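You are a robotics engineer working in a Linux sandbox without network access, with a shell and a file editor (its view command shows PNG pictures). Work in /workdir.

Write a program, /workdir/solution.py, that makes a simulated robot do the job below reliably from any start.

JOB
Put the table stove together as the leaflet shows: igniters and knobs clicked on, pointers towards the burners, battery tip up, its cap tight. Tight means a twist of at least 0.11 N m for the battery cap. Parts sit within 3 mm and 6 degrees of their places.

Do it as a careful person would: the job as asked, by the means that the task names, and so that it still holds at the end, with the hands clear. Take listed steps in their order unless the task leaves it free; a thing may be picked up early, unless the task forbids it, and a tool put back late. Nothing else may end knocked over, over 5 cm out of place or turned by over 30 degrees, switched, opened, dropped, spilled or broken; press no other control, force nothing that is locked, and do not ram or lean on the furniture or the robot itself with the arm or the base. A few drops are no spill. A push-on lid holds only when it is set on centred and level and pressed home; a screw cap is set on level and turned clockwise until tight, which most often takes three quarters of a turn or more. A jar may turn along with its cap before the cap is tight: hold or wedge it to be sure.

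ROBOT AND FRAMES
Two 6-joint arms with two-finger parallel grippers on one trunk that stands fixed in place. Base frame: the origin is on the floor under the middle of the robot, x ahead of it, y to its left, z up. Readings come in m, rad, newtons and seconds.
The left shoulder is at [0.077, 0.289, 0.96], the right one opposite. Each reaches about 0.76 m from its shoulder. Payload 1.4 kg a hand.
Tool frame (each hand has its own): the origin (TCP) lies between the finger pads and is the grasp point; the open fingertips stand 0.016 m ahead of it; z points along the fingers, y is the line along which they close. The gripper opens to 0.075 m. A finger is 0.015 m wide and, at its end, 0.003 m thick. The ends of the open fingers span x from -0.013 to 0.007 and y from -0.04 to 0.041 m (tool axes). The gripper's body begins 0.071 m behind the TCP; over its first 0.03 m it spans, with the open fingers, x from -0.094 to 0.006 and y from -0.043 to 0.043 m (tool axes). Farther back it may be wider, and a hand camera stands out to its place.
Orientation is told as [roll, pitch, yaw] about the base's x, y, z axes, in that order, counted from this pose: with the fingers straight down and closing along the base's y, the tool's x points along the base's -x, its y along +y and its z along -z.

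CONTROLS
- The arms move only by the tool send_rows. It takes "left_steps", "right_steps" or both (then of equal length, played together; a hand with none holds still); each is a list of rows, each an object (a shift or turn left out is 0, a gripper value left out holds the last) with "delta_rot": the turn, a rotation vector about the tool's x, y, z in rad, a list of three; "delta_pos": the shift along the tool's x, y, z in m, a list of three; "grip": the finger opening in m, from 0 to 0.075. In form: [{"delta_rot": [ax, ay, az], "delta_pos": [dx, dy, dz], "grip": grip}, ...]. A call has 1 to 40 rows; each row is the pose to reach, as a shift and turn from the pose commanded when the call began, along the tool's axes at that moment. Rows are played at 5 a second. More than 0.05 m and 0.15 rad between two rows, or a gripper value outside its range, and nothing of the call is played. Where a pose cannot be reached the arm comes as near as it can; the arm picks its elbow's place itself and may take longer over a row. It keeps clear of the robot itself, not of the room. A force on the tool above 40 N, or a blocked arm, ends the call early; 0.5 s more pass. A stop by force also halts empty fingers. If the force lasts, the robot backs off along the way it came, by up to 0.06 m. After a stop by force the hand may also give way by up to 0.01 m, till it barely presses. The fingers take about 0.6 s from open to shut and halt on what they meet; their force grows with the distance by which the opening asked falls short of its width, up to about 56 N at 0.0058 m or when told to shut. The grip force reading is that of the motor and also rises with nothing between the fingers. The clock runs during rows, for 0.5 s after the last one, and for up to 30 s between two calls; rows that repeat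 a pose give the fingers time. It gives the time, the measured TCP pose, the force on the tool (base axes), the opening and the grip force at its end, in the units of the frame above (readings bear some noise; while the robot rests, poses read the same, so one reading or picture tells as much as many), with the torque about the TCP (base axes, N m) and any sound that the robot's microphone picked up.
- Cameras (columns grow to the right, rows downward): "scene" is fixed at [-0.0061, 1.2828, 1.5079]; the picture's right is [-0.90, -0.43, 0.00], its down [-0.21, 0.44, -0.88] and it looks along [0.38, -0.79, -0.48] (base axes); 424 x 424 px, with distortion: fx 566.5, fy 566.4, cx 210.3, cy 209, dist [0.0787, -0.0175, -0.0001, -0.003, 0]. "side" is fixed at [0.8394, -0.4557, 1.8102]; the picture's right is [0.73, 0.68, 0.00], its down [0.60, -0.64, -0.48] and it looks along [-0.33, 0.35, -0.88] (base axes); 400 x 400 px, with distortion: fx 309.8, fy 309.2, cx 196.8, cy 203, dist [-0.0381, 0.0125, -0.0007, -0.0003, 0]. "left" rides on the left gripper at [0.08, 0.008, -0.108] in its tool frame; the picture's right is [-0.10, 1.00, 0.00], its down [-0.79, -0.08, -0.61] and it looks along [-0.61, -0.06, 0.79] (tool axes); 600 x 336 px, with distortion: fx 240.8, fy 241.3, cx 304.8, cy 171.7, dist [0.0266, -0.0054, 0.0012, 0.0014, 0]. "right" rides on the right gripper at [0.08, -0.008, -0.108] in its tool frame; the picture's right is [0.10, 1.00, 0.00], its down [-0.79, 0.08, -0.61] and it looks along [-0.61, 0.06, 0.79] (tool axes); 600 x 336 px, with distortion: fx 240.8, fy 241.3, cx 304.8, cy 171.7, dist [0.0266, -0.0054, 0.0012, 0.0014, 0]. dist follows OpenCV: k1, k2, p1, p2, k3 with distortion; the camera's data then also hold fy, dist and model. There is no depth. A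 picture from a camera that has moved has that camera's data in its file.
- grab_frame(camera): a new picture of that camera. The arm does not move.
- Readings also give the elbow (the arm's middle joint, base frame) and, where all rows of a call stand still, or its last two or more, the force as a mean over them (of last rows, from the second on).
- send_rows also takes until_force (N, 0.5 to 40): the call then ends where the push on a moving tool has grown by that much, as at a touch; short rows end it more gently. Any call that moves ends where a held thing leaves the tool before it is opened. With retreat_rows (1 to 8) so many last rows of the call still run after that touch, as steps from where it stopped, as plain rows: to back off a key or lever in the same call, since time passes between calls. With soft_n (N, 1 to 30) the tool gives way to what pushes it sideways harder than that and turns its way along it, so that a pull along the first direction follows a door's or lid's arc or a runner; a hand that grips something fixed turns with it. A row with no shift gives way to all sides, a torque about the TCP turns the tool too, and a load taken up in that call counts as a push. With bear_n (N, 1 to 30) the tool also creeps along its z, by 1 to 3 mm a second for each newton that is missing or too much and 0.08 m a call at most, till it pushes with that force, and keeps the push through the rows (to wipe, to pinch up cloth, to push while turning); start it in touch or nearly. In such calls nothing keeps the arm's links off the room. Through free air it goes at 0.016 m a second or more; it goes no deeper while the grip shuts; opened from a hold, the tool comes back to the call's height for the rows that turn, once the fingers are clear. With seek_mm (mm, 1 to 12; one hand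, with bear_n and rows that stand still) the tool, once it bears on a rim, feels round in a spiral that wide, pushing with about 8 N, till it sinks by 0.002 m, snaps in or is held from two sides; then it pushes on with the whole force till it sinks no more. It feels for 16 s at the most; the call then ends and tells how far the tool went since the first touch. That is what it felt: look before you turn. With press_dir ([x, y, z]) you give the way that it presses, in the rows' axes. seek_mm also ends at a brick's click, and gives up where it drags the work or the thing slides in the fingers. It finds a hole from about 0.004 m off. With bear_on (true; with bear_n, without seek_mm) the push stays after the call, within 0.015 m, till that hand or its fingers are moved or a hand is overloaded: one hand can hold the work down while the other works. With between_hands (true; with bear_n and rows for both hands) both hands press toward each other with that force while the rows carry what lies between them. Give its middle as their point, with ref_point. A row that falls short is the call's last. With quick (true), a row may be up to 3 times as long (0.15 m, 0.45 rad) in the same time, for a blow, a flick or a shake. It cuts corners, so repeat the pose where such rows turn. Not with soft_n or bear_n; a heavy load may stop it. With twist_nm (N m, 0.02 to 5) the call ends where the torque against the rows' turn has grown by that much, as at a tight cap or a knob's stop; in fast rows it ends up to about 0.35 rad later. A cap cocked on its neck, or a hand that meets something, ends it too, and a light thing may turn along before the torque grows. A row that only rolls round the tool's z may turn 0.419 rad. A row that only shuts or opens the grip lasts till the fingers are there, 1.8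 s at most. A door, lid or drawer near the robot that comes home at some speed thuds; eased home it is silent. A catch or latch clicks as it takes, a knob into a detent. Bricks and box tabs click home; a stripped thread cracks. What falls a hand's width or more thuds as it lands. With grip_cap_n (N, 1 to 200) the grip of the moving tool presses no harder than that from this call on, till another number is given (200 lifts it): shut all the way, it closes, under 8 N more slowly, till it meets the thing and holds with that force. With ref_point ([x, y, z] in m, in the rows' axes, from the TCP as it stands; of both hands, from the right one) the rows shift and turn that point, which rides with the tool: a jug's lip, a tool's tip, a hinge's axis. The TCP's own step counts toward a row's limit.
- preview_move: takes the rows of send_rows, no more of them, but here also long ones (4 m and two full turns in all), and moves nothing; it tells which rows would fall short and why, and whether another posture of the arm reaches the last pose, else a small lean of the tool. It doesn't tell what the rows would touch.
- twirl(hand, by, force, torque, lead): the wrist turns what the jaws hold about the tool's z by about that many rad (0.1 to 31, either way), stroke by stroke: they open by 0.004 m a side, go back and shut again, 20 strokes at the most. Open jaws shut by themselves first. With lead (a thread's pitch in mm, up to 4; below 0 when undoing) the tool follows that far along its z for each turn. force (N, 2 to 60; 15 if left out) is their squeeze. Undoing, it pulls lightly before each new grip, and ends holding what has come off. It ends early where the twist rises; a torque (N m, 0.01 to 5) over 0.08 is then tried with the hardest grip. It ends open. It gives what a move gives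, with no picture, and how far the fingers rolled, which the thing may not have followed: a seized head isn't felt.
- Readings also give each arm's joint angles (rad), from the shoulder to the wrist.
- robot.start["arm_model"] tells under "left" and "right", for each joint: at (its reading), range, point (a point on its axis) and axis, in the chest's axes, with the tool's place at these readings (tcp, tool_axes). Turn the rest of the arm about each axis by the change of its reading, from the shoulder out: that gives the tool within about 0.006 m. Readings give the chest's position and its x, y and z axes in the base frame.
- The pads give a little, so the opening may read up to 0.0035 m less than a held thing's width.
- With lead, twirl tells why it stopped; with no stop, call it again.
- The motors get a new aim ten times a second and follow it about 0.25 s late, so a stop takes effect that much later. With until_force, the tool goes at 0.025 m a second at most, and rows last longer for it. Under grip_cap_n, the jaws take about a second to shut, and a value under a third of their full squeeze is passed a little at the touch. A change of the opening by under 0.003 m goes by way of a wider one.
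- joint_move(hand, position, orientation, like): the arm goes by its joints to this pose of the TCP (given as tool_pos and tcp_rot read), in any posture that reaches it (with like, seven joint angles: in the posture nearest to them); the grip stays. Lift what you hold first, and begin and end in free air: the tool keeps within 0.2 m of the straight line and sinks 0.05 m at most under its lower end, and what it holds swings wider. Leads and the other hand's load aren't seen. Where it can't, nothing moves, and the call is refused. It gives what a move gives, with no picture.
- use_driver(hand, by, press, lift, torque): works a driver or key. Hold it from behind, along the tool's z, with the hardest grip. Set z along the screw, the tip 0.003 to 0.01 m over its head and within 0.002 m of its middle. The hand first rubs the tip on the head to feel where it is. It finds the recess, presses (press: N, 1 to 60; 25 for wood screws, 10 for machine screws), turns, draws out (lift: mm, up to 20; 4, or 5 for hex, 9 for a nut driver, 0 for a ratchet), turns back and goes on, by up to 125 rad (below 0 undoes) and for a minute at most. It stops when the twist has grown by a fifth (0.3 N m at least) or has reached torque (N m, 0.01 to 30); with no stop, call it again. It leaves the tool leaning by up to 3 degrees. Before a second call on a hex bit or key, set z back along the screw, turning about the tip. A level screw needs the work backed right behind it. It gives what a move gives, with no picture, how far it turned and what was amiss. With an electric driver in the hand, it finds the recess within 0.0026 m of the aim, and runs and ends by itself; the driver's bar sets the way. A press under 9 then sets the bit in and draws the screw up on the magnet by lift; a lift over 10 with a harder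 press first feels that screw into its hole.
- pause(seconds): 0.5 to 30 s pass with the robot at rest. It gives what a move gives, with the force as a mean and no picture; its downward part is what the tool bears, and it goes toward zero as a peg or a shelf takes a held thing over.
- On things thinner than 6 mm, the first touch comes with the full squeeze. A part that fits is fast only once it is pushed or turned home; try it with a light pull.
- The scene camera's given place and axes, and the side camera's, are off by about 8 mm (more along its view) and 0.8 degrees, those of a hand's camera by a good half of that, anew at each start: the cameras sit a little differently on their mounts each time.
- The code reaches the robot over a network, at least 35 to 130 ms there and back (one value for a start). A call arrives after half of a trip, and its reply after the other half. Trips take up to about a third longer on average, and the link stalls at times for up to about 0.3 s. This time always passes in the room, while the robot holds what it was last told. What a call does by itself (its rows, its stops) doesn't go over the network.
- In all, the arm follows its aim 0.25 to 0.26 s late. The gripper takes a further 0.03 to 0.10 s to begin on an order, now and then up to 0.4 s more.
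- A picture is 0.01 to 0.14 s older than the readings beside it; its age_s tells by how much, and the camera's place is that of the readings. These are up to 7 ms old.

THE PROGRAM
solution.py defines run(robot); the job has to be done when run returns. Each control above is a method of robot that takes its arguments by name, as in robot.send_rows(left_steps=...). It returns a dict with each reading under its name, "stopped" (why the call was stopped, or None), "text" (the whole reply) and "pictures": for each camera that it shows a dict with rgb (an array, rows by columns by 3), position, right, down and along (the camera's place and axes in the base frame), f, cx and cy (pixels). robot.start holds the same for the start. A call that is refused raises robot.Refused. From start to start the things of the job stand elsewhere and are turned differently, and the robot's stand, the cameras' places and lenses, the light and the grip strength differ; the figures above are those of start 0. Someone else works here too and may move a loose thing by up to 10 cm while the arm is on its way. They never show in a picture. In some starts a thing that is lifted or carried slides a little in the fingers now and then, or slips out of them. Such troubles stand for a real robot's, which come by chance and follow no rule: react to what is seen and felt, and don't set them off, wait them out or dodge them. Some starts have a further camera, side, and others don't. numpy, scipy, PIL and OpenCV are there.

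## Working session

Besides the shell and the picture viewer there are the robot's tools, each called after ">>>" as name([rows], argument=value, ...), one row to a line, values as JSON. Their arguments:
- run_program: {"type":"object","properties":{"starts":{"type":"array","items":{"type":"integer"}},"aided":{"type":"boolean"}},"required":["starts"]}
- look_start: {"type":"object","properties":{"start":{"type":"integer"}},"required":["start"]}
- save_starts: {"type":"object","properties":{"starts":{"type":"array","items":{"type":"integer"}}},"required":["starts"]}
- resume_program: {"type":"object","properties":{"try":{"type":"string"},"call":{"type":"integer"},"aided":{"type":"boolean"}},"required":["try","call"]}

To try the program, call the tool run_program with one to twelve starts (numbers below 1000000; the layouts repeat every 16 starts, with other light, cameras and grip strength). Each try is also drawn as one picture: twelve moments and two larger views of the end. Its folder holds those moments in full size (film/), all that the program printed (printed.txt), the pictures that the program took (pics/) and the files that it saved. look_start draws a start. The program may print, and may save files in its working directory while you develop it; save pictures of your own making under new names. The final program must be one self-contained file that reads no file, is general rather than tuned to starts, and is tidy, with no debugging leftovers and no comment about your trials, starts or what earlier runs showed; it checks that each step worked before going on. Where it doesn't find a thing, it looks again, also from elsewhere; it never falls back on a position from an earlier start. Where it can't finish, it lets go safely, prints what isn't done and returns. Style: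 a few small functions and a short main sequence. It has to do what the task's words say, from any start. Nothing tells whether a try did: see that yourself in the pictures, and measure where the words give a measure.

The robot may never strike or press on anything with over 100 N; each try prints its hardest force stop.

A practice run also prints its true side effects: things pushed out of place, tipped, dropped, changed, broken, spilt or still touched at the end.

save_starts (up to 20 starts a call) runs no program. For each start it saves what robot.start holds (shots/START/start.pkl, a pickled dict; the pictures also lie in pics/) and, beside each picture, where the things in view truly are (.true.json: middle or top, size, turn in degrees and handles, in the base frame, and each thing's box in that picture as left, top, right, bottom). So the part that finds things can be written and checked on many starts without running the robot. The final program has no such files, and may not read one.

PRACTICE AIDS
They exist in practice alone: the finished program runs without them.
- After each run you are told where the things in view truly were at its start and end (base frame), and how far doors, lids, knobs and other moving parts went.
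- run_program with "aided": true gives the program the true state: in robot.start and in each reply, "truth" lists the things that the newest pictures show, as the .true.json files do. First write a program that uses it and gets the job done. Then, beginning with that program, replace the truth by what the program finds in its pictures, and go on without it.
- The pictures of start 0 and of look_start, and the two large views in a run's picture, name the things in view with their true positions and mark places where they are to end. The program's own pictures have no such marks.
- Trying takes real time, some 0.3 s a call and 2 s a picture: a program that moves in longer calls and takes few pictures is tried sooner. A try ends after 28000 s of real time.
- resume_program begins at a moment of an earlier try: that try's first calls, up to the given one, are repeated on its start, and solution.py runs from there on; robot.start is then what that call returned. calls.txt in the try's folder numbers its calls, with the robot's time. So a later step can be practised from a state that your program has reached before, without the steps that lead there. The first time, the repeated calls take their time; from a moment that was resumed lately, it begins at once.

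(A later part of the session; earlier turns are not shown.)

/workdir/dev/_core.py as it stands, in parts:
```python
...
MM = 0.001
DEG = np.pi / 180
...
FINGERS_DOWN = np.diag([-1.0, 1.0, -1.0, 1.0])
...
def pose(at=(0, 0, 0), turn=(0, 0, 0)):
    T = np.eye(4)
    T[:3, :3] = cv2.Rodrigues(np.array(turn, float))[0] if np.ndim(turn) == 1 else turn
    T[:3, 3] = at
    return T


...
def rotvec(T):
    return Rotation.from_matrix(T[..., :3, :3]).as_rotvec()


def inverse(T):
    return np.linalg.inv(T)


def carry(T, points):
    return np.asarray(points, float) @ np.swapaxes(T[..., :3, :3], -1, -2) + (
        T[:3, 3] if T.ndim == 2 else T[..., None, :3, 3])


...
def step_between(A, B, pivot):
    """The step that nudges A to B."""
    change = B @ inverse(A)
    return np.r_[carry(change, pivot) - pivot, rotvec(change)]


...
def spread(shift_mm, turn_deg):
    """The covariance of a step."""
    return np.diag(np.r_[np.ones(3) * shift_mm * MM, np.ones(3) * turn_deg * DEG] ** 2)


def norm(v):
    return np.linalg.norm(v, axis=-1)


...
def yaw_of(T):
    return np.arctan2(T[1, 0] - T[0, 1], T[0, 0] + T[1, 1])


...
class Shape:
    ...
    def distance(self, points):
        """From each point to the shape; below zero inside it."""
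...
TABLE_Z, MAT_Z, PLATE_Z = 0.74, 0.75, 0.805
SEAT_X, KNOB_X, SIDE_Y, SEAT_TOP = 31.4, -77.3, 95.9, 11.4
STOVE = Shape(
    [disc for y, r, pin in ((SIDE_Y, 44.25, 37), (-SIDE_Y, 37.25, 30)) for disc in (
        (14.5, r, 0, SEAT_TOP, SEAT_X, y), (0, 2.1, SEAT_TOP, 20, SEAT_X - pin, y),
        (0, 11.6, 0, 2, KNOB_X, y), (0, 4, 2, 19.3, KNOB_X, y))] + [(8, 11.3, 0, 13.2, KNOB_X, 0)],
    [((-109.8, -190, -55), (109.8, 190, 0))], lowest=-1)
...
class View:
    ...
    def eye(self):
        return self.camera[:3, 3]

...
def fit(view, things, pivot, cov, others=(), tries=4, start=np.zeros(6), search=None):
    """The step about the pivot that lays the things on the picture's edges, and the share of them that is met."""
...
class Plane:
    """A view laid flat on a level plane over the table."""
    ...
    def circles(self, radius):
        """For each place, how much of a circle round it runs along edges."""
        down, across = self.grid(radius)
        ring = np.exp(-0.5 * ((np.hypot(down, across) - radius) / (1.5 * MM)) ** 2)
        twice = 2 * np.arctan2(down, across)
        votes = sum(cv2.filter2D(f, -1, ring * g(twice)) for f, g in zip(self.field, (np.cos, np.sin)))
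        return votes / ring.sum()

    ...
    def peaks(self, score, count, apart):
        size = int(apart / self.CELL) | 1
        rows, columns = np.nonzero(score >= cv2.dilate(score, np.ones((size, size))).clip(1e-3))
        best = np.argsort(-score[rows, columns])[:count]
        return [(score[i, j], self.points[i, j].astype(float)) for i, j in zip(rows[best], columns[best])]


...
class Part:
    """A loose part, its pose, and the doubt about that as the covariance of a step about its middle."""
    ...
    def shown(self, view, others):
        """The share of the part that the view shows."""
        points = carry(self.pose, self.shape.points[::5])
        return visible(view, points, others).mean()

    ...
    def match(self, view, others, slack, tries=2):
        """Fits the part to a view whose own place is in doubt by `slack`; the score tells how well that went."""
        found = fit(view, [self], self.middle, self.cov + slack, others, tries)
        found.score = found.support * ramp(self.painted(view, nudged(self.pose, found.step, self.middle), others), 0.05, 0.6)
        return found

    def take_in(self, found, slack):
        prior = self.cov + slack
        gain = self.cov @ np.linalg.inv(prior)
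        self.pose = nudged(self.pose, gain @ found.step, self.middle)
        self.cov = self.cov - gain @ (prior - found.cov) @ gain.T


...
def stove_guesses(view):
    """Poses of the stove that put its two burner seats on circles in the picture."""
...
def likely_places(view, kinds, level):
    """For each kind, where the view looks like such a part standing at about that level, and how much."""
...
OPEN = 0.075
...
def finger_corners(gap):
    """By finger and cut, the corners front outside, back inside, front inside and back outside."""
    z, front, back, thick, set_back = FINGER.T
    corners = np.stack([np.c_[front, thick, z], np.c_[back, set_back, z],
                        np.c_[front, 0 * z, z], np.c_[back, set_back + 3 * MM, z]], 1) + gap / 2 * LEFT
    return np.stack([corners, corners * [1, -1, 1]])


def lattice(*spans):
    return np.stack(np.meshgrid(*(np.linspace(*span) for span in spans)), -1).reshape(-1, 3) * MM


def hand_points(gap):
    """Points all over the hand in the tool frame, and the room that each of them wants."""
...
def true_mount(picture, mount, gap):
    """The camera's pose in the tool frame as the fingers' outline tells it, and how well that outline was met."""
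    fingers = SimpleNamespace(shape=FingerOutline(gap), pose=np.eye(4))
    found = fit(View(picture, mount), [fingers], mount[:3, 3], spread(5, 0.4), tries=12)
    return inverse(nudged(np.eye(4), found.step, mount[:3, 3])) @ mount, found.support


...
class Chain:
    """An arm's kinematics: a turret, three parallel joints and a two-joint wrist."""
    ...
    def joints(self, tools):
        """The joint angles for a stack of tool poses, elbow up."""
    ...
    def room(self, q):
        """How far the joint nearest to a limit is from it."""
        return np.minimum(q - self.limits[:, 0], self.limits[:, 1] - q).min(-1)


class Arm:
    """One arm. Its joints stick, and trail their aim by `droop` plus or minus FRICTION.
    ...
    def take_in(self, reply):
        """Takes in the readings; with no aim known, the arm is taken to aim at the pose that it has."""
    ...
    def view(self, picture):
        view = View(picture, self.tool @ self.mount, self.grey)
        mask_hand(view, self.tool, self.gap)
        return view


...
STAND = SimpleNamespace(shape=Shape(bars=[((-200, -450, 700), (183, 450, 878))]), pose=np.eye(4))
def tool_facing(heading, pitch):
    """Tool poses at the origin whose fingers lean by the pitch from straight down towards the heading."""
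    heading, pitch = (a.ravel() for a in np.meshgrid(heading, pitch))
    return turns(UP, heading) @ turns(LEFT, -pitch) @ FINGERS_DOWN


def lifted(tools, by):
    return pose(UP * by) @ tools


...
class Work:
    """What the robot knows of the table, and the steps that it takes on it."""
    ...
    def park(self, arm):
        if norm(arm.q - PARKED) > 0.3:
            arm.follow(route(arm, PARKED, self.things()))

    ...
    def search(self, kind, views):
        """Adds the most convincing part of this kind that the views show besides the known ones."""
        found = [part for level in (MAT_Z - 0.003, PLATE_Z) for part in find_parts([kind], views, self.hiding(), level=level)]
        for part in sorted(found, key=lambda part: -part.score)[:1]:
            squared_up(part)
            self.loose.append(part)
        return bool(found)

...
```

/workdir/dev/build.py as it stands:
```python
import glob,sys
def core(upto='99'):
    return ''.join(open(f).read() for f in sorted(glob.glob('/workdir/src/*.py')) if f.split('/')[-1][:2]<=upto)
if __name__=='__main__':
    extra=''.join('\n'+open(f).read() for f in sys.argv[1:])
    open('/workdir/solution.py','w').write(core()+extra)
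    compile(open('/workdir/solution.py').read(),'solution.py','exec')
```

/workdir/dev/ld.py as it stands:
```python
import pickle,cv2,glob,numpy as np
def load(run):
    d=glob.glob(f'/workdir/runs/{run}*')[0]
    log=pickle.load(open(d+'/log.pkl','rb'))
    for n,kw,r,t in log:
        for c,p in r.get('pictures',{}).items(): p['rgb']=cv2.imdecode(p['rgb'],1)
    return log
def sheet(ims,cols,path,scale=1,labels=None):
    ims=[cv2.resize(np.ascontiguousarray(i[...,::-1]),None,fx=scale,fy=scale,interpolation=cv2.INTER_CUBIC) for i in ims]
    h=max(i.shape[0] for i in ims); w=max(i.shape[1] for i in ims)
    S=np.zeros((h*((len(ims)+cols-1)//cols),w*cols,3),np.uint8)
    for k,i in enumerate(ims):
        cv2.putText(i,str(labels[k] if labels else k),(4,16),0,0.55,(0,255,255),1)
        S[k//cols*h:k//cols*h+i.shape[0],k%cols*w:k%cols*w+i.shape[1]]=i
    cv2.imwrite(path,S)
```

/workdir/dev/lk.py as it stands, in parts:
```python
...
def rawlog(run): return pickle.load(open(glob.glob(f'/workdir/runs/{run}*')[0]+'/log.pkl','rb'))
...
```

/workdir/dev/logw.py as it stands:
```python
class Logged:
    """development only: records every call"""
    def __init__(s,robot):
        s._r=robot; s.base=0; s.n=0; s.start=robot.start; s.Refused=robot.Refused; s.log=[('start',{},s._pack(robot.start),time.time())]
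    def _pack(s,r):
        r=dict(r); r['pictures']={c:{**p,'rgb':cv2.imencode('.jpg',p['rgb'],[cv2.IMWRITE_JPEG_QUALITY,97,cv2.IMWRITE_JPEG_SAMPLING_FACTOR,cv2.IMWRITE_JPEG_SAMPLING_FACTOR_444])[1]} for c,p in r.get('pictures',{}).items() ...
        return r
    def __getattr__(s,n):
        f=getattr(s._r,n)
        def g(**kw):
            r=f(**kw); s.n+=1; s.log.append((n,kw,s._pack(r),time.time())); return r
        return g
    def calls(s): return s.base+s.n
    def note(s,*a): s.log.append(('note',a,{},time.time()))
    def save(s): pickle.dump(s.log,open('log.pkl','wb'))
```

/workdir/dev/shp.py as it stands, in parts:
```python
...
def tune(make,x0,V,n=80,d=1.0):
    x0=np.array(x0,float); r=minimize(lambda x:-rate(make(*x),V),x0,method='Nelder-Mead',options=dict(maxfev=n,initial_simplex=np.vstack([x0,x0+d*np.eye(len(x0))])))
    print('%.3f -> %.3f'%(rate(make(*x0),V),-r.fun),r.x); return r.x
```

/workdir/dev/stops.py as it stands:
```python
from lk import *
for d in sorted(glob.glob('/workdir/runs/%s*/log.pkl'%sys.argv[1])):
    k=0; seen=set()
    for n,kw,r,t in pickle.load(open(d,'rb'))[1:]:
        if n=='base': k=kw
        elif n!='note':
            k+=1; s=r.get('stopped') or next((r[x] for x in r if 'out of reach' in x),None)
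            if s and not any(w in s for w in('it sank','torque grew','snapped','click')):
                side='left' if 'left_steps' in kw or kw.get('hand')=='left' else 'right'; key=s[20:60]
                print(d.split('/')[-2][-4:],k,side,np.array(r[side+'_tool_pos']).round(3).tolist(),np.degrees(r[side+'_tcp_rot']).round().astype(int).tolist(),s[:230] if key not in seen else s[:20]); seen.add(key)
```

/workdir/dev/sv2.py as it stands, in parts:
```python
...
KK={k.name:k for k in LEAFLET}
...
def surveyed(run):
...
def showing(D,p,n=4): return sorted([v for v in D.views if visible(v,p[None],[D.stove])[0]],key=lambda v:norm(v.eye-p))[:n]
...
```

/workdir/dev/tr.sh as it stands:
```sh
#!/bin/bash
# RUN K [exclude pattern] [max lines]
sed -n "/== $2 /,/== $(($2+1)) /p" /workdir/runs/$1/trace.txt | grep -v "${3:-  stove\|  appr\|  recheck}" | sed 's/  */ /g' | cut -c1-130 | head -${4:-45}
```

View /workdir/v/a.png

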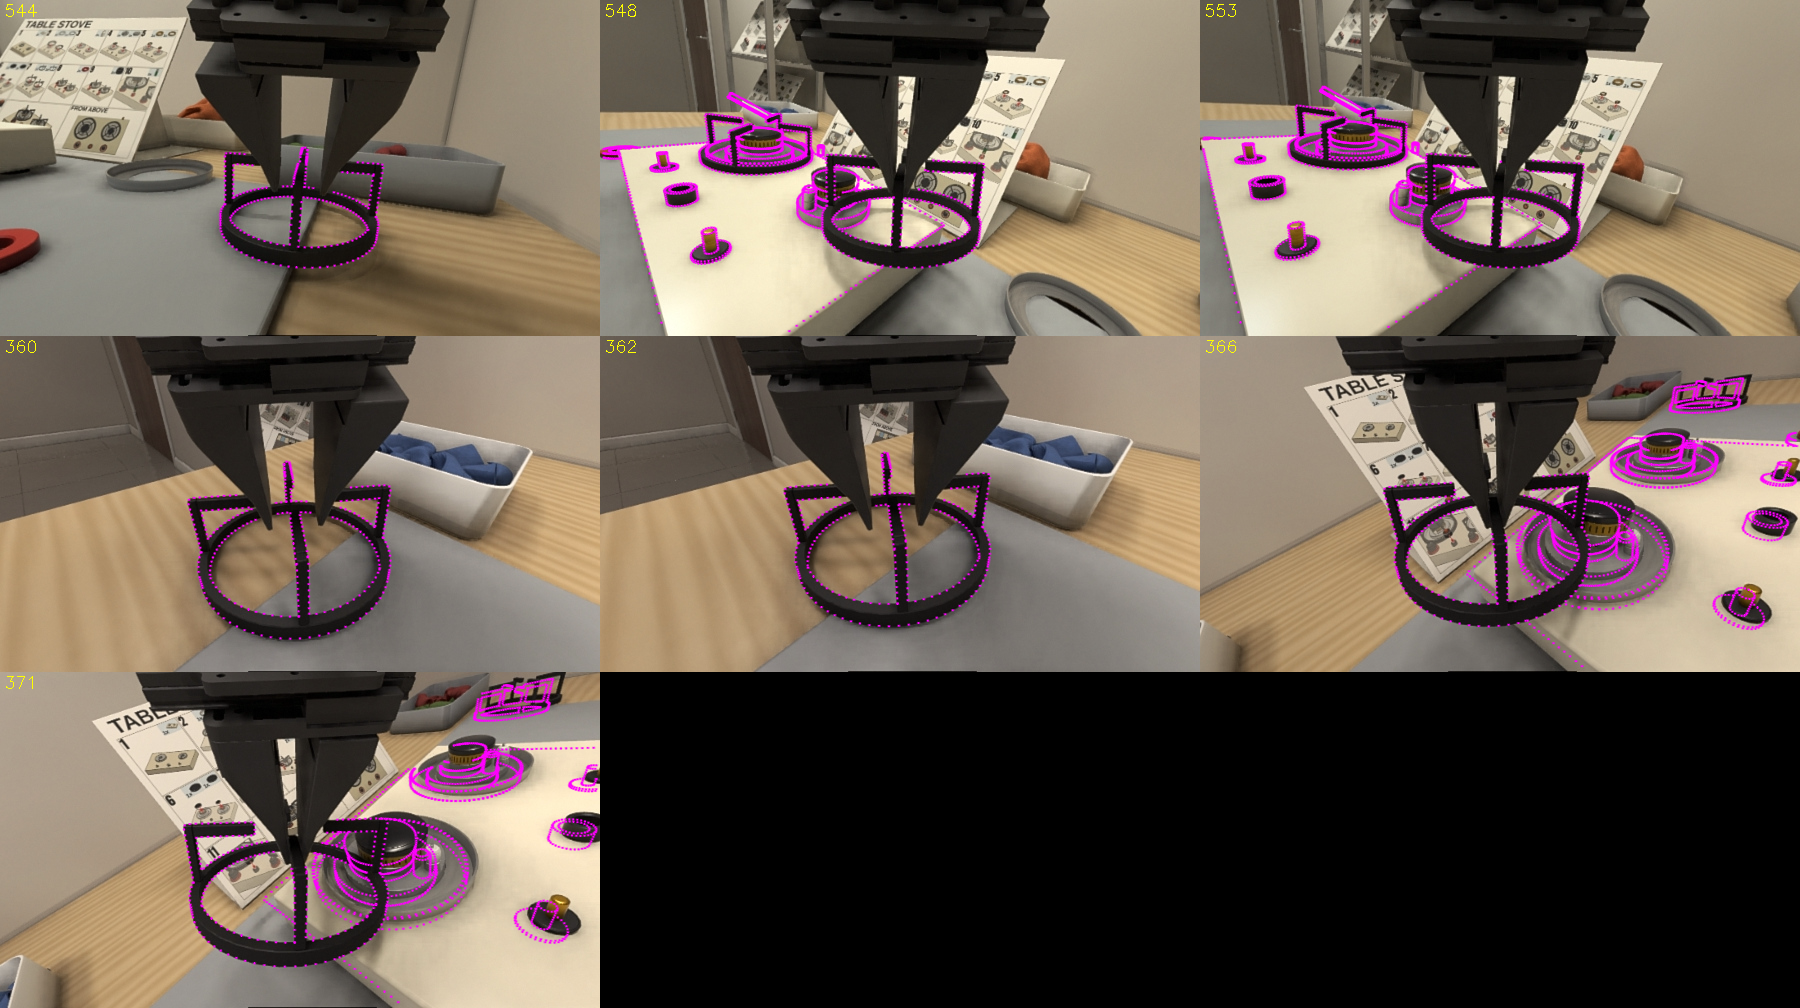

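```bash
cd /workdir/dev; cat > t.py <<'E'
from lk import *
def rows_of(run,k):
    L=[x for x in rawlog(run) if x[0]!='note']; n,kw,r,t=L[k]; side='left' if 'left_steps' in kw else 'right'
    p=L[k-1][2]; T=pose(p[side+'_tool_pos'],Rotation.from_euler('xyz',p[side+'_tcp_rot']).as_matrix())@FINGERS_DOWN
    print(k,[np.round(carry(T,x['delta_pos'])*1e3).astype(int).tolist() for x in kw[side+'_steps'][::2]])
rows_of('014_start1016',365); rows_of('014_start1009',547)
st=rawlog('014_start1016')[0][2]; c=Chain(st,'left'); print(c.limits.T, c.foot, c.points, c.tip, c.links)
E
python t.py; cd ..; dev/tr.sh 014_start1014 4 "  stove\|  appr" | head -24; dev/tr.sh 014_start1021 14 | head -22
```

```text
365 [[507, 528, 801], [513, 531, 842], [511, 530, 884], [535, 478, 902], [547, 429, 905], [553, 379, 907], [554, 330, 909], [550, 281, 911], [540, 233, 913], [525, 186, 915], [506, 142, 917], [501, 147, 874], [501, 147, 874]]
547 [[628, -439, 815], [632, -440, 858], [629, -439, 902], [632, -413, 914], [641, -366, 915], [645, -318, 915], [646, -269, 916], [643, -221, 917], [635, -173, 918], [624, -126, 919], [609, -79, 920], [601, -59, 902], [599, -60, 881], [599, -60, 881]]
[[-2.58 -1.54  0.44 -1.54  0.03 -2.06]
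 [ 3.02  2.06  3.05  1.54  3.11  2.06]] [0.06 0.3  0.92] [[ 0.06  0.3   0.92]
 [ 0.08  0.3   0.96]
 [ 0.08  0.3   1.22]
 [ 0.02  0.3   1.47]
 [-0.02  0.3   1.54]
 [ 0.02  0.3   1.58]] [[ 1.   -0.    0.    0.06]
 [ 0.    1.    0.    0.3 ]
 [-0.   -0.    1.    1.71]
 [ 0.    0.    0.    1.  ]] [0.26-0.j   0.25-0.06j 0.07+0.j  ]
219 == 4 large burner base cpu 44
219 plan left 1.4 True
223 inspect True 0.53 moved 0.8 1.3 1.2 at 281.9 196.5 749.5 tilt 0
223 plan left 1.4 True
225 recheck 0.56 sur 0.9 step 0.3 -0.3 0.5 
230 recheck 0.06 sur 0.5 step 0.2 0.0 0.2 
233 recheck 0.10 sur 0.6 step 0.2 0.3 0.1 
235 TROUBLE pick the grasp missed it
235 plan left 1.6 True
236 send t545 F 0.4 1.2 -3.1 Mz 0.02 thud, thud []
239 inspect False 0.53 moved 0.0 0.0 0.0 at 282.1 196.2 749.9 tilt 0
245 search 3 False False
278 search 16 True 0.27 703.1 -61.0 759.2
278 TROUBLE plan no grasp brings it to its place
278 "solution.py", line 1527, in h
 try: r=g(*a,**kw)
 ~^^^^^^^^^
 File "solution.py", line 1314, in find
 if self.inspect(arm, part):
 ~~~~~~~~~~~~^^^^^^^^^^^
 File "solution.py", line 1527, in h
 try: r=g(*a,**kw)
 ~^^^^^^^^^
 File "solution.py", line 1287, in inspect
491 == 14 knob cpu 71
491 TROUBLE plan no grasp brings it to its place
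495 inspect True 0.74 moved -1.8 -1.5 -0.2 at 252.3 140.5 743.9 tilt 21
495 plan right 18.2 True
512 picked right z 744.2 pitch 45 gap 32.8
514 load 0.86 sur 1.0 step -0.1 0.3 1.0 at 1.1 1.4 36.4 tilt 0.2 gap 32.8 yaw 71.4
516 load 0.72 sur 1.0 step 0.2 0.2 1.0 at -2.0 2.8 33.3 tilt 1.1 gap 32.8 yaw 7.4
519 load 0.38 sur 1.6 step -0.6 -0.1 -1.6 at -1.2 0.0 12.0 tilt 1.7 gap 32.8 yaw -13.6
522 load 0.54 sur 1.2 step 0.2 0.1 -0.6 at 0.2 0.4 18.9 tilt 5.2 gap 32.8 SLID yaw 25.4
527 load 0.67 sur 0.4 step 0.0 0.1 -0.1 at -1.0 0.0 14.6 tilt 0.4 gap 32.8 yaw 1.1
530 send {'bear_n': 20, 'seek_mm': 5} t1114 F -2.9 3.1 9.9 Mz 0.09 went 0.0 -0.6 -0.3
531 load 0.65 sur 0.6 step 0.2 -0.0 0.7 at 2.4 0.1 1.1 tilt 2.7 gap 32.8 yaw 3.0
533 load 0.66 sur 0.7 step 0.1 -0.0 0.3 at 2.4 0.1 18.2 tilt 3.7 gap 32.8 yaw 1.9
535 load 0.75 sur 0.6 step 0.3 0.0 0.6 at 1.5 0.3 27.3 tilt 0.7 gap 32.8 yaw -178.6
537 ease 2.2 1.2 2.9
537 send t1130 F 1.4 0.5 -0.9 Mz 0.03 stopped in row 39 (right hand): the force on the tool passed its limit at 44 N (the readings
537 TROUBLE approach the arm was stopped: stopped in row 39 (right hand): the force on the tool passed its limit at 44 N (the read
537 TROUBLE place the arm was stopped: stopped in row 39 (right hand): the force on the tool passed its limit at 44 N (the reading
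539 load 0.80 sur 0.5 step 0.1 0.2 0.6 at -20.7 73.5 12.8 tilt 0.4 gap 32.8 yaw 60.3
545 load 0.06 sur 0.9 step 0.8 -0.0 -0.5 at -43.5 -59.1 -57.1 tilt 40.2 gap 32.8 yaw -172.1
548 send t1176 F 4.0 8.0 5.0 Mz -0.01 row 1 (row 1: joint 4, 6 at its end (1 is at the shoulder); short by 0.026 m and 0.052 rad) 
548 TROUBLE approach the arm was stopped: row 1 (row 1: joint 4, 6 at its end (1 is at the shoulder); short by 0.026 m and 0.052 r
```

```bash
cd /workdir; H=0 python dev/lk.py 014_start1020:4-13 014_start1021:134 014_start1014:333 014_start1014:737-738 014_start1021:181
```

```text
(no output)
```

View /workdir/v/a.png

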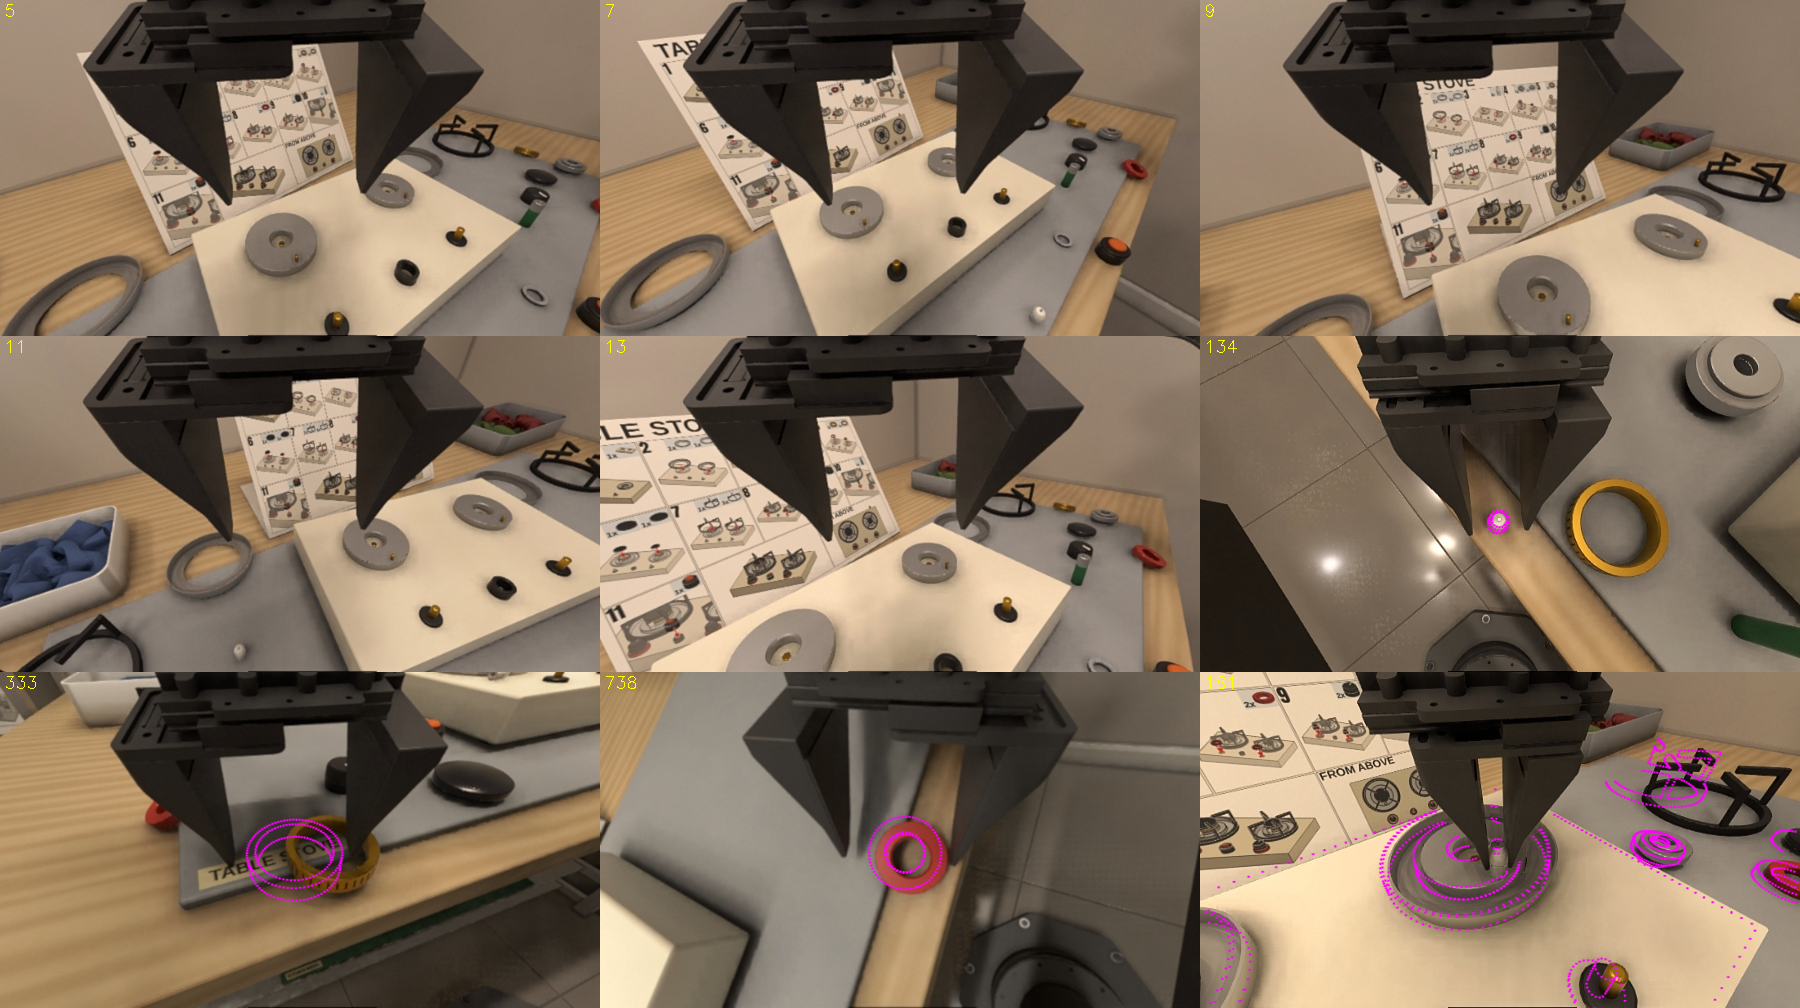

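```bash
cd /workdir
cd dev; cat > t.py <<'E'
from sv2 import *
R=rawlog('014_start1020'); st=R[0][2]
for p in st['pictures'].values(): p['rgb']=cv2.imdecode(p['rgb'],1)
arm=Arm(SimpleNamespace(start=st),'left'); m,s=true_mount(st['pictures']['left'],arm.mount,arm.gap); print('mount',s,step_between(arm.mount,m,arm.mount[:3,3])*1e3); arm.mount=m
for n,kw,r,t in R[1:]:
    if n=='grab_frame':
        pic=r['pictures']['left']; pic['rgb']=cv2.imdecode(pic['rgb'],1); v=arm.view(pic)
        pl=Plane(v,PLATE_Z+SEAT_TOP*MM); print([[(round(float(s),2),np.round(p[:2],3).tolist()) for s,p in pl.peaks(pl.circles(r*MM),3,0.04)] for r in (44.25,37.25)])
        for g in stove_guesses(v):
            f=fit(v,[Th(STOVE,g)],g[:3,3],spread([5,5,8],[2.5,2.5,1.5]),(),10); print('  ',g[:2,3],round(yaw_of(g)/DEG),'%.2f'%f.support,f.step*1e3)
    elif n!='note': arm.aim=None; arm.take_in(r)
for run in ('014_start1008','014_start1009'):
    D=surveyed(run); k=KK['small spill ring']; p=[t['p'] for t in D.truth if t['name']==k.name][0]; print(p)
    for v in showing(D,p,6):
        P=Part(k,pose([*p[:2],MAT_Z]),spread(3,2)); f=P.match(v,[D.stove],spread(2,.5),3); pl=likely_places(v,[k],MAT_Z-.003)[k]
        print('  d %.2f shown %.2f sup %.2f score %.2f'%(norm(v.eye-p),P.shown(v,[D.stove]),f.support,f.score),[(round(float(a),2),round(norm(b-p)*1e3)) for a,b in pl])
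E
python t.py
```

```text
mount 0.9242346679077033 [-4.27  0.32 -0.05  3.42  2.4  -2.11]
[[(0.91, [0.506, 0.0]), (0.56, [0.574, 0.178]), (0.46, [0.608, -0.162])], [(0.63, [0.478, -0.168]), (0.59, [0.576, 0.168]), (0.53, [0.51, 0.0])]]
   [ 0.46 -0.08] -9 0.48 [  7.81 -15.16 -10.94  57.55  60.02  25.28]
   [0.57 0.07] 157 0.31 [ 11.44  -0.85 -12.55   3.93 -41.03  18.24]
   [ 0.53 -0.09] 32 0.25 [  6.65  -7.54  -7.97   1.78  26.68 -13.44]
[[(0.83, [0.502, 0.0]), (0.75, [0.568, 0.18]), (0.52, [0.59, -0.17])], [(0.67, [0.552, 0.182]), (0.56, [0.504, -0.004]), (0.52, [0.472, -0.166])]]
   [0.56 0.08] 165 0.30 [ 1.6   2.58  5.73 66.63 28.32  0.86]
   [ 0.46 -0.08] -10 0.40 [  5.07 -12.96  -7.74  56.86  16.19  28.53]
   [ 0.52 -0.09] 30 0.25 [ 7.41 -6.45 -7.39 15.31 -0.95 -9.06]
[[(0.68, [0.508, 0.002]), (0.62, [0.478, -0.158]), (0.55, [0.498, -0.24])], [(0.92, [0.482, -0.162]), (0.56, [0.512, -0.002]), (0.53, [0.616, 0.07])]]
   [ 0.54 -0.07] -47 0.17 [-3.85  2.69  8.53  0.56  4.72 25.44]
   [ 0.53 -0.09] 33 0.29 [  6.63 -12.15  -7.66   5.8   14.4  -14.77]
   [ 0.57 -0.12] 132 0.19 [-0.74 -2.43 -1.77 19.95  0.8   9.17]
[[(0.8, [0.502, 0.002]), (0.74, [0.474, -0.166]), (0.67, [0.566, 0.206])], [(0.89, [0.474, -0.17]), (0.66, [0.554, 0.198]), (0.56, [0.61, 0.078])]]
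   [ 0.46 -0.08] -9 0.46 [  5.25 -12.3   -2.19  57.8   74.82  15.44]
   [0.56 0.09] 165 0.22 [ -1.55  -0.24   3.29   0.77  71.81 -18.48]
   [0.65 0.25] 140 0.23 [  5.89  -3.11  -0.31 -22.02  73.34  -6.33]
[[(0.57, [0.474, -0.166]), (0.56, [0.594, -0.172]), (0.55, [0.46, -0.364])], [(0.92, [0.48, -0.166]), (0.61, [0.454, -0.358]), (0.45, [0.516, -0.006])]]
   [ 0.5  -0.27] 174 0.22 [  1.73  -3.08  -4.74  10.57 -11.74 -13.17]
   [ 0.43 -0.26] -6 0.21 [  7.97  -4.4    2.06  28.23  28.35 -58.87]
   [ 0.58 -0.08] -155 0.27 [-2.34  0.94  0.84  0.24 82.14 32.25]
[ 0.64 -0.26  0.76]
  d 0.41 shown 1.00 sup 0.69 score 0.69 [(0.99, 439), (0.92, 425), (0.91, 20), (0.9, 13), (0.85, 177)]
  d 0.49 shown 0.71 sup 0.72 score 0.72 [(0.62, 9), (0.48, 23), (0.45, 119), (0.39, 110), (0.38, 123)]
[ 0.75 -0.25  0.76]
  d 0.44 shown 0.61 sup 0.86 score 0.86 [(0.93, 228), (0.87, 228), (0.56, 616), (0.51, 485), (0.48, 10)]
  d 0.46 shown 0.56 sup 0.79 score 0.79 [(0.44, 191), (0.38, 287), (0.38, 176), (0.37, 280), (0.37, 157)]
  d 0.50 shown 0.65 sup 0.84 score 0.79 [(0.99, 185), (0.96, 616), (0.77, 448), (0.73, 441), (0.6, 587)]
  d 0.57 shown 0.68 sup 0.69 score 0.69 [(0.8, 417), (0.72, 161), (0.66, 420), (0.55, 597), (0.48, 302)]
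  d 0.58 shown 0.60 sup 0.76 score 0.76 [(0.52, 291), (0.44, 215), (0.41, 277), (0.39, 123), (0.36, 119)]
  d 0.59 shown 0.74 sup 0.73 score 0.73 [(0.99, 155), (0.98, 400), (0.59, 394), (0.52, 488), (0.5, 504)]
```

```bash
cd /workdir; cat > dev/x4.py <<'E'
def _ts(w):
    rng=np.random.default_rng(1); out=[]; robot=w.arms[0].robot._r
    for arm in w.arms:
        w.park(arm)
    for arm,N in zip(w.arms,(200,500)):
        n=0; sg=np.sign(arm.chain.foot[1])
        while n<N:
            T=tool_facing([rng.uniform(-np.pi,np.pi)],[rng.uniform(-35,55)*DEG])[0]; T[:3,3]=rng.uniform(0.16,0.29),sg*rng.uniform(-0.1,0.6),0
            tools=np.array([lifted(T,z) for z in (0.93,0.9,0.87,0.84,0.81,0.78,0.755)]); ok=arm.chain.room(arm.chain.joints(tools))>0.03
            tools=tools[ok]
            if ok.sum()<3: continue
            pre=lifted(pose([0.12,0,0])@tools[0],0.03)
            if arm.chain.room(arm.chain.joints(pre[None]))[0]<0.03: continue
            n+=1; rows=[{"delta_pos":S[:3,3].tolist(),"delta_rot":rotvec(S).tolist()} for S in inverse(arm.aim)@np.array([pre,*tools])]
            try: r=robot.preview_move(**{arm.side+'_steps':rows})
            except Exception as e: out.append((arm.side,tools,'EXC '+str(e))); continue
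            out.append((arm.side,tools,r['text']))
    pickle.dump(out,open('prev.pkl','wb'))
    w.stove=SimpleNamespace(pose=np.eye(4))
Work.take_stock=_ts
E
echo '{"only":[],"patch":"exec(open(\"/workdir/dev/x4.py\").read(),globals())"}' > dev/cfg.json; python dev/build.py dev/logw.py dev/run_dev.py
```

```text
(no output)
```

>>> run_program(starts=[1018])

```text
start 1018: the program ran to its end; ended at 39 s after 704 calls; force stops 0; side effects: none; picture: runs/015_start1018/film.png
truly, at the start (base frame, m): table stove body middle [0.424, -0.12, 0.788], turned -90.0 degrees; large spill ring middle [0.503, 0.17, 0.756], turned -90.0 degrees; large burner base middle [0.378, 0.13, 0.761], turned -90.0 degrees; large flame ring middle [0.373, 0.225, 0.756], turned -90.0 degrees; large burner cap middle [0.242, 0.344, 0.757], turned -132.0 degrees; large pan support middle [0.467, 0.394, 0.778], turned -78.0 degrees; knob collar middle [0.231, 0.256, 0.754], turned -50.0 degrees; small spill ring middle [0.503, -0.41, 0.756], turned -90.0 degrees; small burner base middle [0.309, -0.508, 0.761], turned -96.0 degrees; small flame ring middle [0.363, -0.361, 0.756], turned 91.0 degrees; small burner cap middle [0.33, -0.653, 0.752], turned -16.0 degrees; small pan support middle [0.491, -0.615, 0.778], turned 68.0 degrees; knob collar middle [0.234, -0.482, 0.754], turned 28.0 degrees; battery middle [0.193, -0.131, 0.765], turned -71.0 degrees; igniter middle [0.321, 0.124, 0.762], turned 175.0 degrees; control knob middle [0.209, 0.19, 0.756], turned 83.0 degrees
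truly, at the end (base frame, m): table stove body middle [0.424, -0.12, 0.788], turned -90.0 degrees; large spill ring middle [0.503, 0.17, 0.756], turned -90.0 degrees; large burner base middle [0.378, 0.13, 0.761], turned -90.0 degrees; large flame ring middle [0.373, 0.225, 0.756], turned -90.0 degrees; large burner cap middle [0.242, 0.344, 0.757], turned -132.0 degrees; large pan support middle [0.467, 0.394, 0.778], turned -78.0 degrees; knob collar middle [0.231, 0.256, 0.754], turned -50.0 degrees; small spill ring middle [0.503, -0.41, 0.756], turned -90.0 degrees; small burner base middle [0.309, -0.508, 0.761], turned -96.0 degrees; small flame ring middle [0.363, -0.361, 0.756], turned 91.0 degrees; small burner cap middle [0.33, -0.653, 0.752], turned -16.0 degrees; small pan support middle [0.491, -0.615, 0.778], turned 68.0 degrees; knob collar middle [0.234, -0.482, 0.754], turned 28.0 degrees; battery middle [0.193, -0.131, 0.765], turned -71.0 degrees; igniter middle [0.321, 0.124, 0.762], turned 175.0 degrees; control knob middle [0.209, 0.19, 0.756], turned 83.0 degrees
```

```bash
cd /workdir; echo '{}' > dev/cfg.json; python - <<'E'
import pickle,collections,re
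O=pickle.load(open('runs/015_start1018/prev.pkl','rb')); print(len(O))
c=collections.Counter(re.sub(r'[\d.]+','#',x) for o in O for x in re.findall(r'row \d+: ([^;)]*)',o[2])); print(c)
for o in [o for o in O if 'body' in o[2]][:2]+O[:1]: print(o[2][:700])
E
```

```text
700
Counter({"the arm would meet the robot's body": 401, 'joint # at its end (# is at the shoulder': 19})
left hand would fall short: row 5, 6 (row 5: the arm would meet the robot's body; short by 0.03 m and 0.0 rad; no clear posture reaches the last pose from here)
left hand would fall short: row 4, 5, 6, 7, 8 (row 4: the arm would meet the robot's body; short by 0.006 m and 0.0 rad; no clear posture reaches the last pose from here)
every row is in reach
```

```bash
cd /workdir/dev; cat > body.py <<'E'
from dv import *
import re
O=pickle.load(open('/workdir/runs/015_start1018/prev.pkl','rb')); T=[];bad=[];side=[]
for s,tools,txt in O:
    m=re.search(r'fall short: row ([\d, ]+)',txt); rows=[int(x) for x in m[1].replace(',',' ').split()] if m else []
    if 1 in rows or (rows and 'body' not in txt): continue
    for i,t in enumerate(tools):
        T.append(t); bad.append(i+2 in rows); side.append(s)
        if i+2 in rows: break
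T=np.array(T); bad=np.array(bad); print(len(T),bad.sum())
pts,room=hand_points(OPEN); P=carry(T,pts)
def gaps(shape): return shape.distance(P.reshape(-1,3)).reshape(len(T),-1)
def rate(shape,show=False):
    g=(gaps(shape)).min(1)
    if show: print('missed',((g>0)&bad).sum(),'needless',((g<0)&~bad).sum(),'worst miss',np.sort(g[bad])[-6:]*1e3,'worst needless',np.sort(g[~bad])[:6]*1e3)
    return (np.logaddexp(0,g[bad]/0.003).sum()+np.logaddexp(0,-g[~bad]/0.003).sum())
rate(STAND.shape,True)
def make(x,y,z,r,zc,cx,x2,y2,z2): return Shape([(0,r,700,zc,cx,s*300) for s in(1,-1)],[((-200,-y,700),(x,y,z)),((-200,-y2,700),(x2,y2,z2))])
from scipy.optimize import minimize
class Quick(Shape):
    def __init__(s,discs=(),bars=()):
        s.discs=np.array([(*d,0,0)[:6] for d in discs],float).reshape(-1,6)*MM; s.bars=np.sort(np.array(bars,float).reshape(-1,2,3),axis=1)*MM
Shape=Quick
keep=(P[...,0].min(1)<0.22); T,P,bad0,bad=T[keep],P[keep],bad,bad[keep]; print(len(T),bad.sum(),bad0.sum())
x0=np.array([150,400,878,90,1000,60,100,200,1100.])
r=minimize(lambda x:rate(make(*x)),x0,method='Nelder-Mead',options=dict(maxfev=500,initial_simplex=np.vstack([x0,x0+25*np.eye(9)]))); print(r.x,r.fun); rate(make(*r.x),True)
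E
python body.py
```

```text
3488 401
missed 67 needless 640 worst miss [43.8  48.39 50.47 53.27 59.44 68.19] worst needless [-32.04 -31.65 -31.61 -31.55 -31.52 -31.4 ]
3432 401 401
[ 164.15  426.97  855.31   53.44  998.48   65.36  -44.98  279.2  1146.33] 495.76623555985907
missed 76 needless 91 worst miss [15.37 15.88 17.23 18.02 19.31 27.67] worst needless [-15.01 -11.72 -11.72 -11.72 -11.47  -9.36]
```

View /workdir/runs/015_start1018/film/11.png

```text
The path /workdir/runs/015_start1018/film/11.png does not exist. Please provide a valid path.
```

```bash
cd /workdir; ls runs/015_start1018/film runs/015_start1018/pics | head -30
```

```text
runs/015_start1018/film:
00_0s.png
01_6s.png
02_6s.png
03_11s.png
04_16s.png
05_21s.png
06_21s.png
07_26s.png
08_31s.png
09_36s.png
10_36s.png
11_39s.png

runs/015_start1018/pics:
000_left.json
000_left.png
000_right.json
000_right.png
000_scene.json
000_scene.png
000_side.json
000_side.png
```

View /workdir/runs/015_start1018/film/11_39s.png

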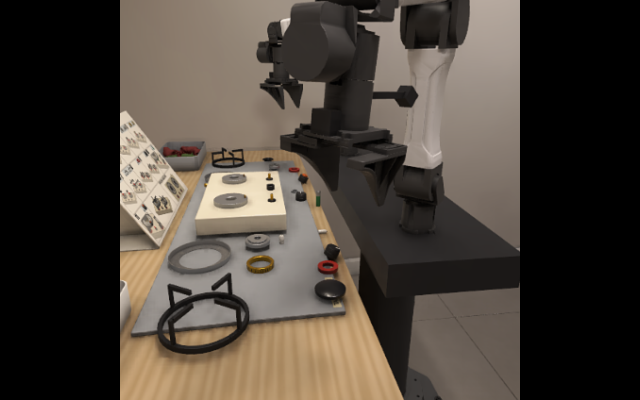

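```bash
cd /workdir/dev; cat > body2.py <<'E'
exec(open('body.py').read().split('pts,room=')[0])
from scipy.optimize import minimize
class Quick(Shape):
    def __init__(s,discs=(),bars=()):
        s.discs=np.array([(*d,0,0)[:6] for d in discs],float).reshape(-1,6)*MM; s.bars=np.sort(np.array(bars,float).reshape(-1,2,3),axis=1)*MM
# keep the rows near the border
k=np.zeros(len(T),bool); k[bad]=True; k[np.roll(bad,-1)]=True; k[np.roll(bad,-2)]=True
P=carry(T,hand_points(OPEN)[0]); g=STAND.shape.distance(P.reshape(-1,3)).reshape(len(T),-1).min(1); k|=(g<0.02)|(P[...,0].min(1)<0.14)
T,bad=T[k],bad[k]; print(len(T),bad.sum())
fing=finger_corners(OPEN)[:,[0,2,4,5,7]][:,:,:2].reshape(-1,3)
names='x y zt zb r cx zc camx camy camz0 camz1 bx0 bx1 by bz0 bz1'.split()
def model(x,y,zt,zb,r,cx,zc,camx,camy,camz0,camz1,bx0,bx1,by,bz0,bz1):
    S=Quick([(0,r,800,zc,cx,s*300) for s in(1,-1)],[((-200,-y,zb),(x,y,zt))])
    G=[fing,lattice((bx0,bx1,4),(-by,by,4),(bz0,bz1,3)),lattice((camx-30,camx,2),(-camy,camy,3),(camz0,camz1,2))]
    return np.array([S.distance(carry(T,p).reshape(-1,3)).reshape(len(T),-1).min(1) for p in G])
def rate(x,show=False):
    G=model(*x); g=G.min(0)
    if show: print(dict(zip(names,x.round().tolist())),'\nmissed',np.bincount(G.argmin(0)[(g>0)&bad],minlength=3),'needless',np.bincount(G.argmin(0)[(g<0)&~bad],minlength=3),np.sort(g[bad])[-8:]*1e3,np.sort(g[~bad])[:8]*1e3)
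    return (np.logaddexp(0,g[bad]/0.002).sum()+np.logaddexp(0,-g[~bad]/0.002).sum())
x=np.array([164,427,860,800,53,65,1000,96,22,-124,-94,-94,6,48,-105,-68.])
for d in(12,4):
    x=minimize(lambda v:rate(v*d)/10,x/d,method='BFGS',options=dict(maxiter=25,eps=0.05)).x*d; rate(x,True)
np.save('body.npy',x)
E
timeout 550 python body2.py
```

```text
3488 401
2594 401
{'x': 163.0, 'y': 433.0, 'zt': 862.0, 'zb': 798.0, 'r': 66.0, 'cx': 54.0, 'zc': 1020.0, 'camx': 89.0, 'camy': 8.0, 'camz0': -133.0, 'camz1': -111.0, 'bx0': -80.0, 'bx1': 5.0, 'by': 63.0, 'bz0': -73.0, 'bz1': -46.0} 
missed [10 13 22] needless [ 5  7 17] [ 9.15  9.18  9.54 10.5  11.3  11.42 13.04 23.41] [-13.84  -7.29  -6.57  -6.57  -6.57  -5.05  -3.93  -3.66]
{'x': 164.0, 'y': 433.0, 'zt': 862.0, 'zb': 798.0, 'r': 66.0, 'cx': 54.0, 'zc': 1020.0, 'camx': 89.0, 'camy': 8.0, 'camz0': -132.0, 'camz1': -111.0, 'bx0': -80.0, 'bx1': 5.0, 'by': 63.0, 'bz0': -73.0, 'bz1': -46.0} 
missed [ 9 13 22] needless [ 5  8 18] [ 8.29  9.03 10.03 10.34 10.52 11.09 12.88 23.19] [-13.79  -7.51  -6.62  -6.62  -6.62  -4.95  -4.06  -3.98]
```

```bash
cd /workdir/dev
cat > rd.py <<'E'
from lk import *
run,lo,hi=sys.argv[1],int(sys.argv[2]),int(sys.argv[3]); k=0; f=lambda v,s=1,p='%.0f':' '.join(p%(x*s) for x in v)
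for n,kw,r,t in rawlog(run)[1:]:
    if n=='base': k=kw
    if n in('note','base'): continue
    k+=1
    if lo<=k<=hi and n!='grab_frame':
        s='left' if 'left_steps' in kw or kw.get('hand')=='left' else 'right'
        print(k,n[0],len(kw.get(s+'_steps',[])),'t%.1f'%r['time'],'P',f(r[s+'_tool_pos'],1e3),'F',f(r[s+'_ft_force']),'M',f(r[s+'_moment'],1,'%.1f'),'gap %.1f'%(r[s+'_finger_gap']*1e3),'q',f(np.delete(r[s+'_joint angles'],2),1,'%.2f'),r.get('heard',''),(r['stopped'] or '')[8:50],'bear' if 'bear_n' in kw else '')
E
python rd.py 014_start1021 131 136; python rd.py 014_start1021 176 184; cd ..; dev/tr.sh 014_start1021 3 "  appr" | tail -9;  dev/tr.sh 014_start1014 6 "  stove" | head -14; grep -h -A1 "bear_n': 20" runs/014*/trace.txt | grep -v "^--" | grep -v stove | cut -c1-10,45-170 | sed 's/stopped in row.*commanded pose is now the m/STOP/' | awk '{print}' | grep -c snap
```

```text
131 s 8 t282.7 P 251 368 760 F 2 6 14 M -0.0 -0.1 0.2 gap 32.0 q -0.56 0.65 2.13 0.75 1.42 0.45   
132 s 8 t285.0 P 252 368 760 F 1 6 16 M 0.1 -0.1 0.2 gap 31.7 q -0.56 0.65 2.13 0.75 1.42 0.45   
133 s 8 t287.2 P 251 367 759 F 2 6 16 M 0.0 -0.1 0.1 gap 31.7 q -0.56 0.65 2.13 0.74 1.42 0.45   
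135 s 1 t288.2 P 249 366 756 F 1 1 -0 M 0.0 -0.1 0.1 gap 14.0 q -0.56 0.66 2.13 0.74 1.41 0.45  in row 1 (left hand): the force on the too 
136 j 0 t289.1 P 250 365 755 F 1 6 11 M 0.1 -0.1 0.1 gap 13.9 q -0.56 0.66 2.14 0.73 1.41 0.45   
176 s 12 t381.7 P 462 -22 853 F -3 1 2 M 0.1 0.0 0.1 gap 10.8 q 0.67 0.95 0.93 0.97 1.62 0.22   
178 s 12 t385.2 P 464 -22 849 F 0 -1 2 M 0.1 0.0 0.1 gap 10.8 q 0.67 0.96 0.93 0.95 1.61 0.21   
179 s 7 t388.2 P 464 -23 841 F 0 -1 1 M 0.1 0.1 0.0 gap 10.8 q 0.67 0.96 0.96 0.93 1.61 0.20 snap in row 7 (left hand): it sank and bears ag bear
180 j 0 t389.1 P 461 -27 840 F -5 9 4 M 0.0 0.1 -0.1 gap 10.8 q 0.68 0.96 0.96 0.92 1.61 0.21   
182 s 1 t390.4 P 460 -29 839 F 3 -2 1 M 0.1 0.0 0.0 gap 25.8 q 0.68 0.97 0.95 0.92 1.61 0.21  in row 1 (left hand): the force on the too 
183 j 0 t391.2 P 457 -33 838 F -7 12 0 M -0.1 0.0 -0.1 gap 26.2 q 0.69 0.99 0.92 0.95 1.62 0.21   
184 s 9 t393.7 P 449 -55 883 F -7 6 -3 M 0.0 -0.1 -0.0 gap 25.7 q 0.73 1.00 0.73 1.10 1.59 0.23 pop  
177 stove 0.56 len 3011 sur 2.3 step 0.1 1.0 0.1
177 load 0.71 sur 0.3 step 0.0 -0.1 0.1 at -0.5 0.7 11.9 tilt 0.1 gap 10.8
180 ease -3.1 -3.7 -1.0
180 send {'bear_n': 20, 'seek_mm': 5} t388 F 0.4 -1.3 1.1 Mz 0.02 stopped in row 7 (left hand): it sank and bears again, or is hel
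181 load 0.41 sur 0.2 step 0.1 -0.1 0.1 at -1.5 -3.8 -1.2 tilt 0.3 gap 10.8 UNSURE
183 ease -2.6 -4.3 -0.7
183 send t390 F 2.9 -2.4 1.2 Mz 0.02 stopped in row 1 (left hand): the force on the tool passed its limit at 40 N (the readings ar
184 send t394 F -6.9 6.1 -2.9 Mz -0.02 pop []
184 == 4 large burner base cpu 36
311 == 6 large flame ring cpu 58
311 plan left 1.3 True
316 inspect True 0.58 moved 0.6 -0.8 1.7 at 288.1 475.7 751.4 tilt 0
316 plan left 0.8 True
318 recheck 0.66 sur 0.4 step 0.0 -0.2 -0.3 
319 appr -4.2 24.7 -1.4 | 5.4 1.0 0.7
320 appr 1.5 19.8 0.5 | 4.7 0.2 0.5
321 appr 0.6 13.8 2.0 | 3.2 -0.2 0.2
322 appr 0.6 3.7 0.6 | 1.2 0.4 -0.0
323 recheck 0.11 sur 0.8 step 0.3 -0.1 0.2 
324 appr -0.5 3.7 1.7 | 0.6 -0.1 0.5
325 appr -0.2 1.7 0.2 | 0.3 0.2 -0.1
326 appr -0.4 -3.1 0.4 | -0.2 0.6 0.3
327 appr -1.4 -3.9 0.7 | -0.7 0.7 0.1
0
```

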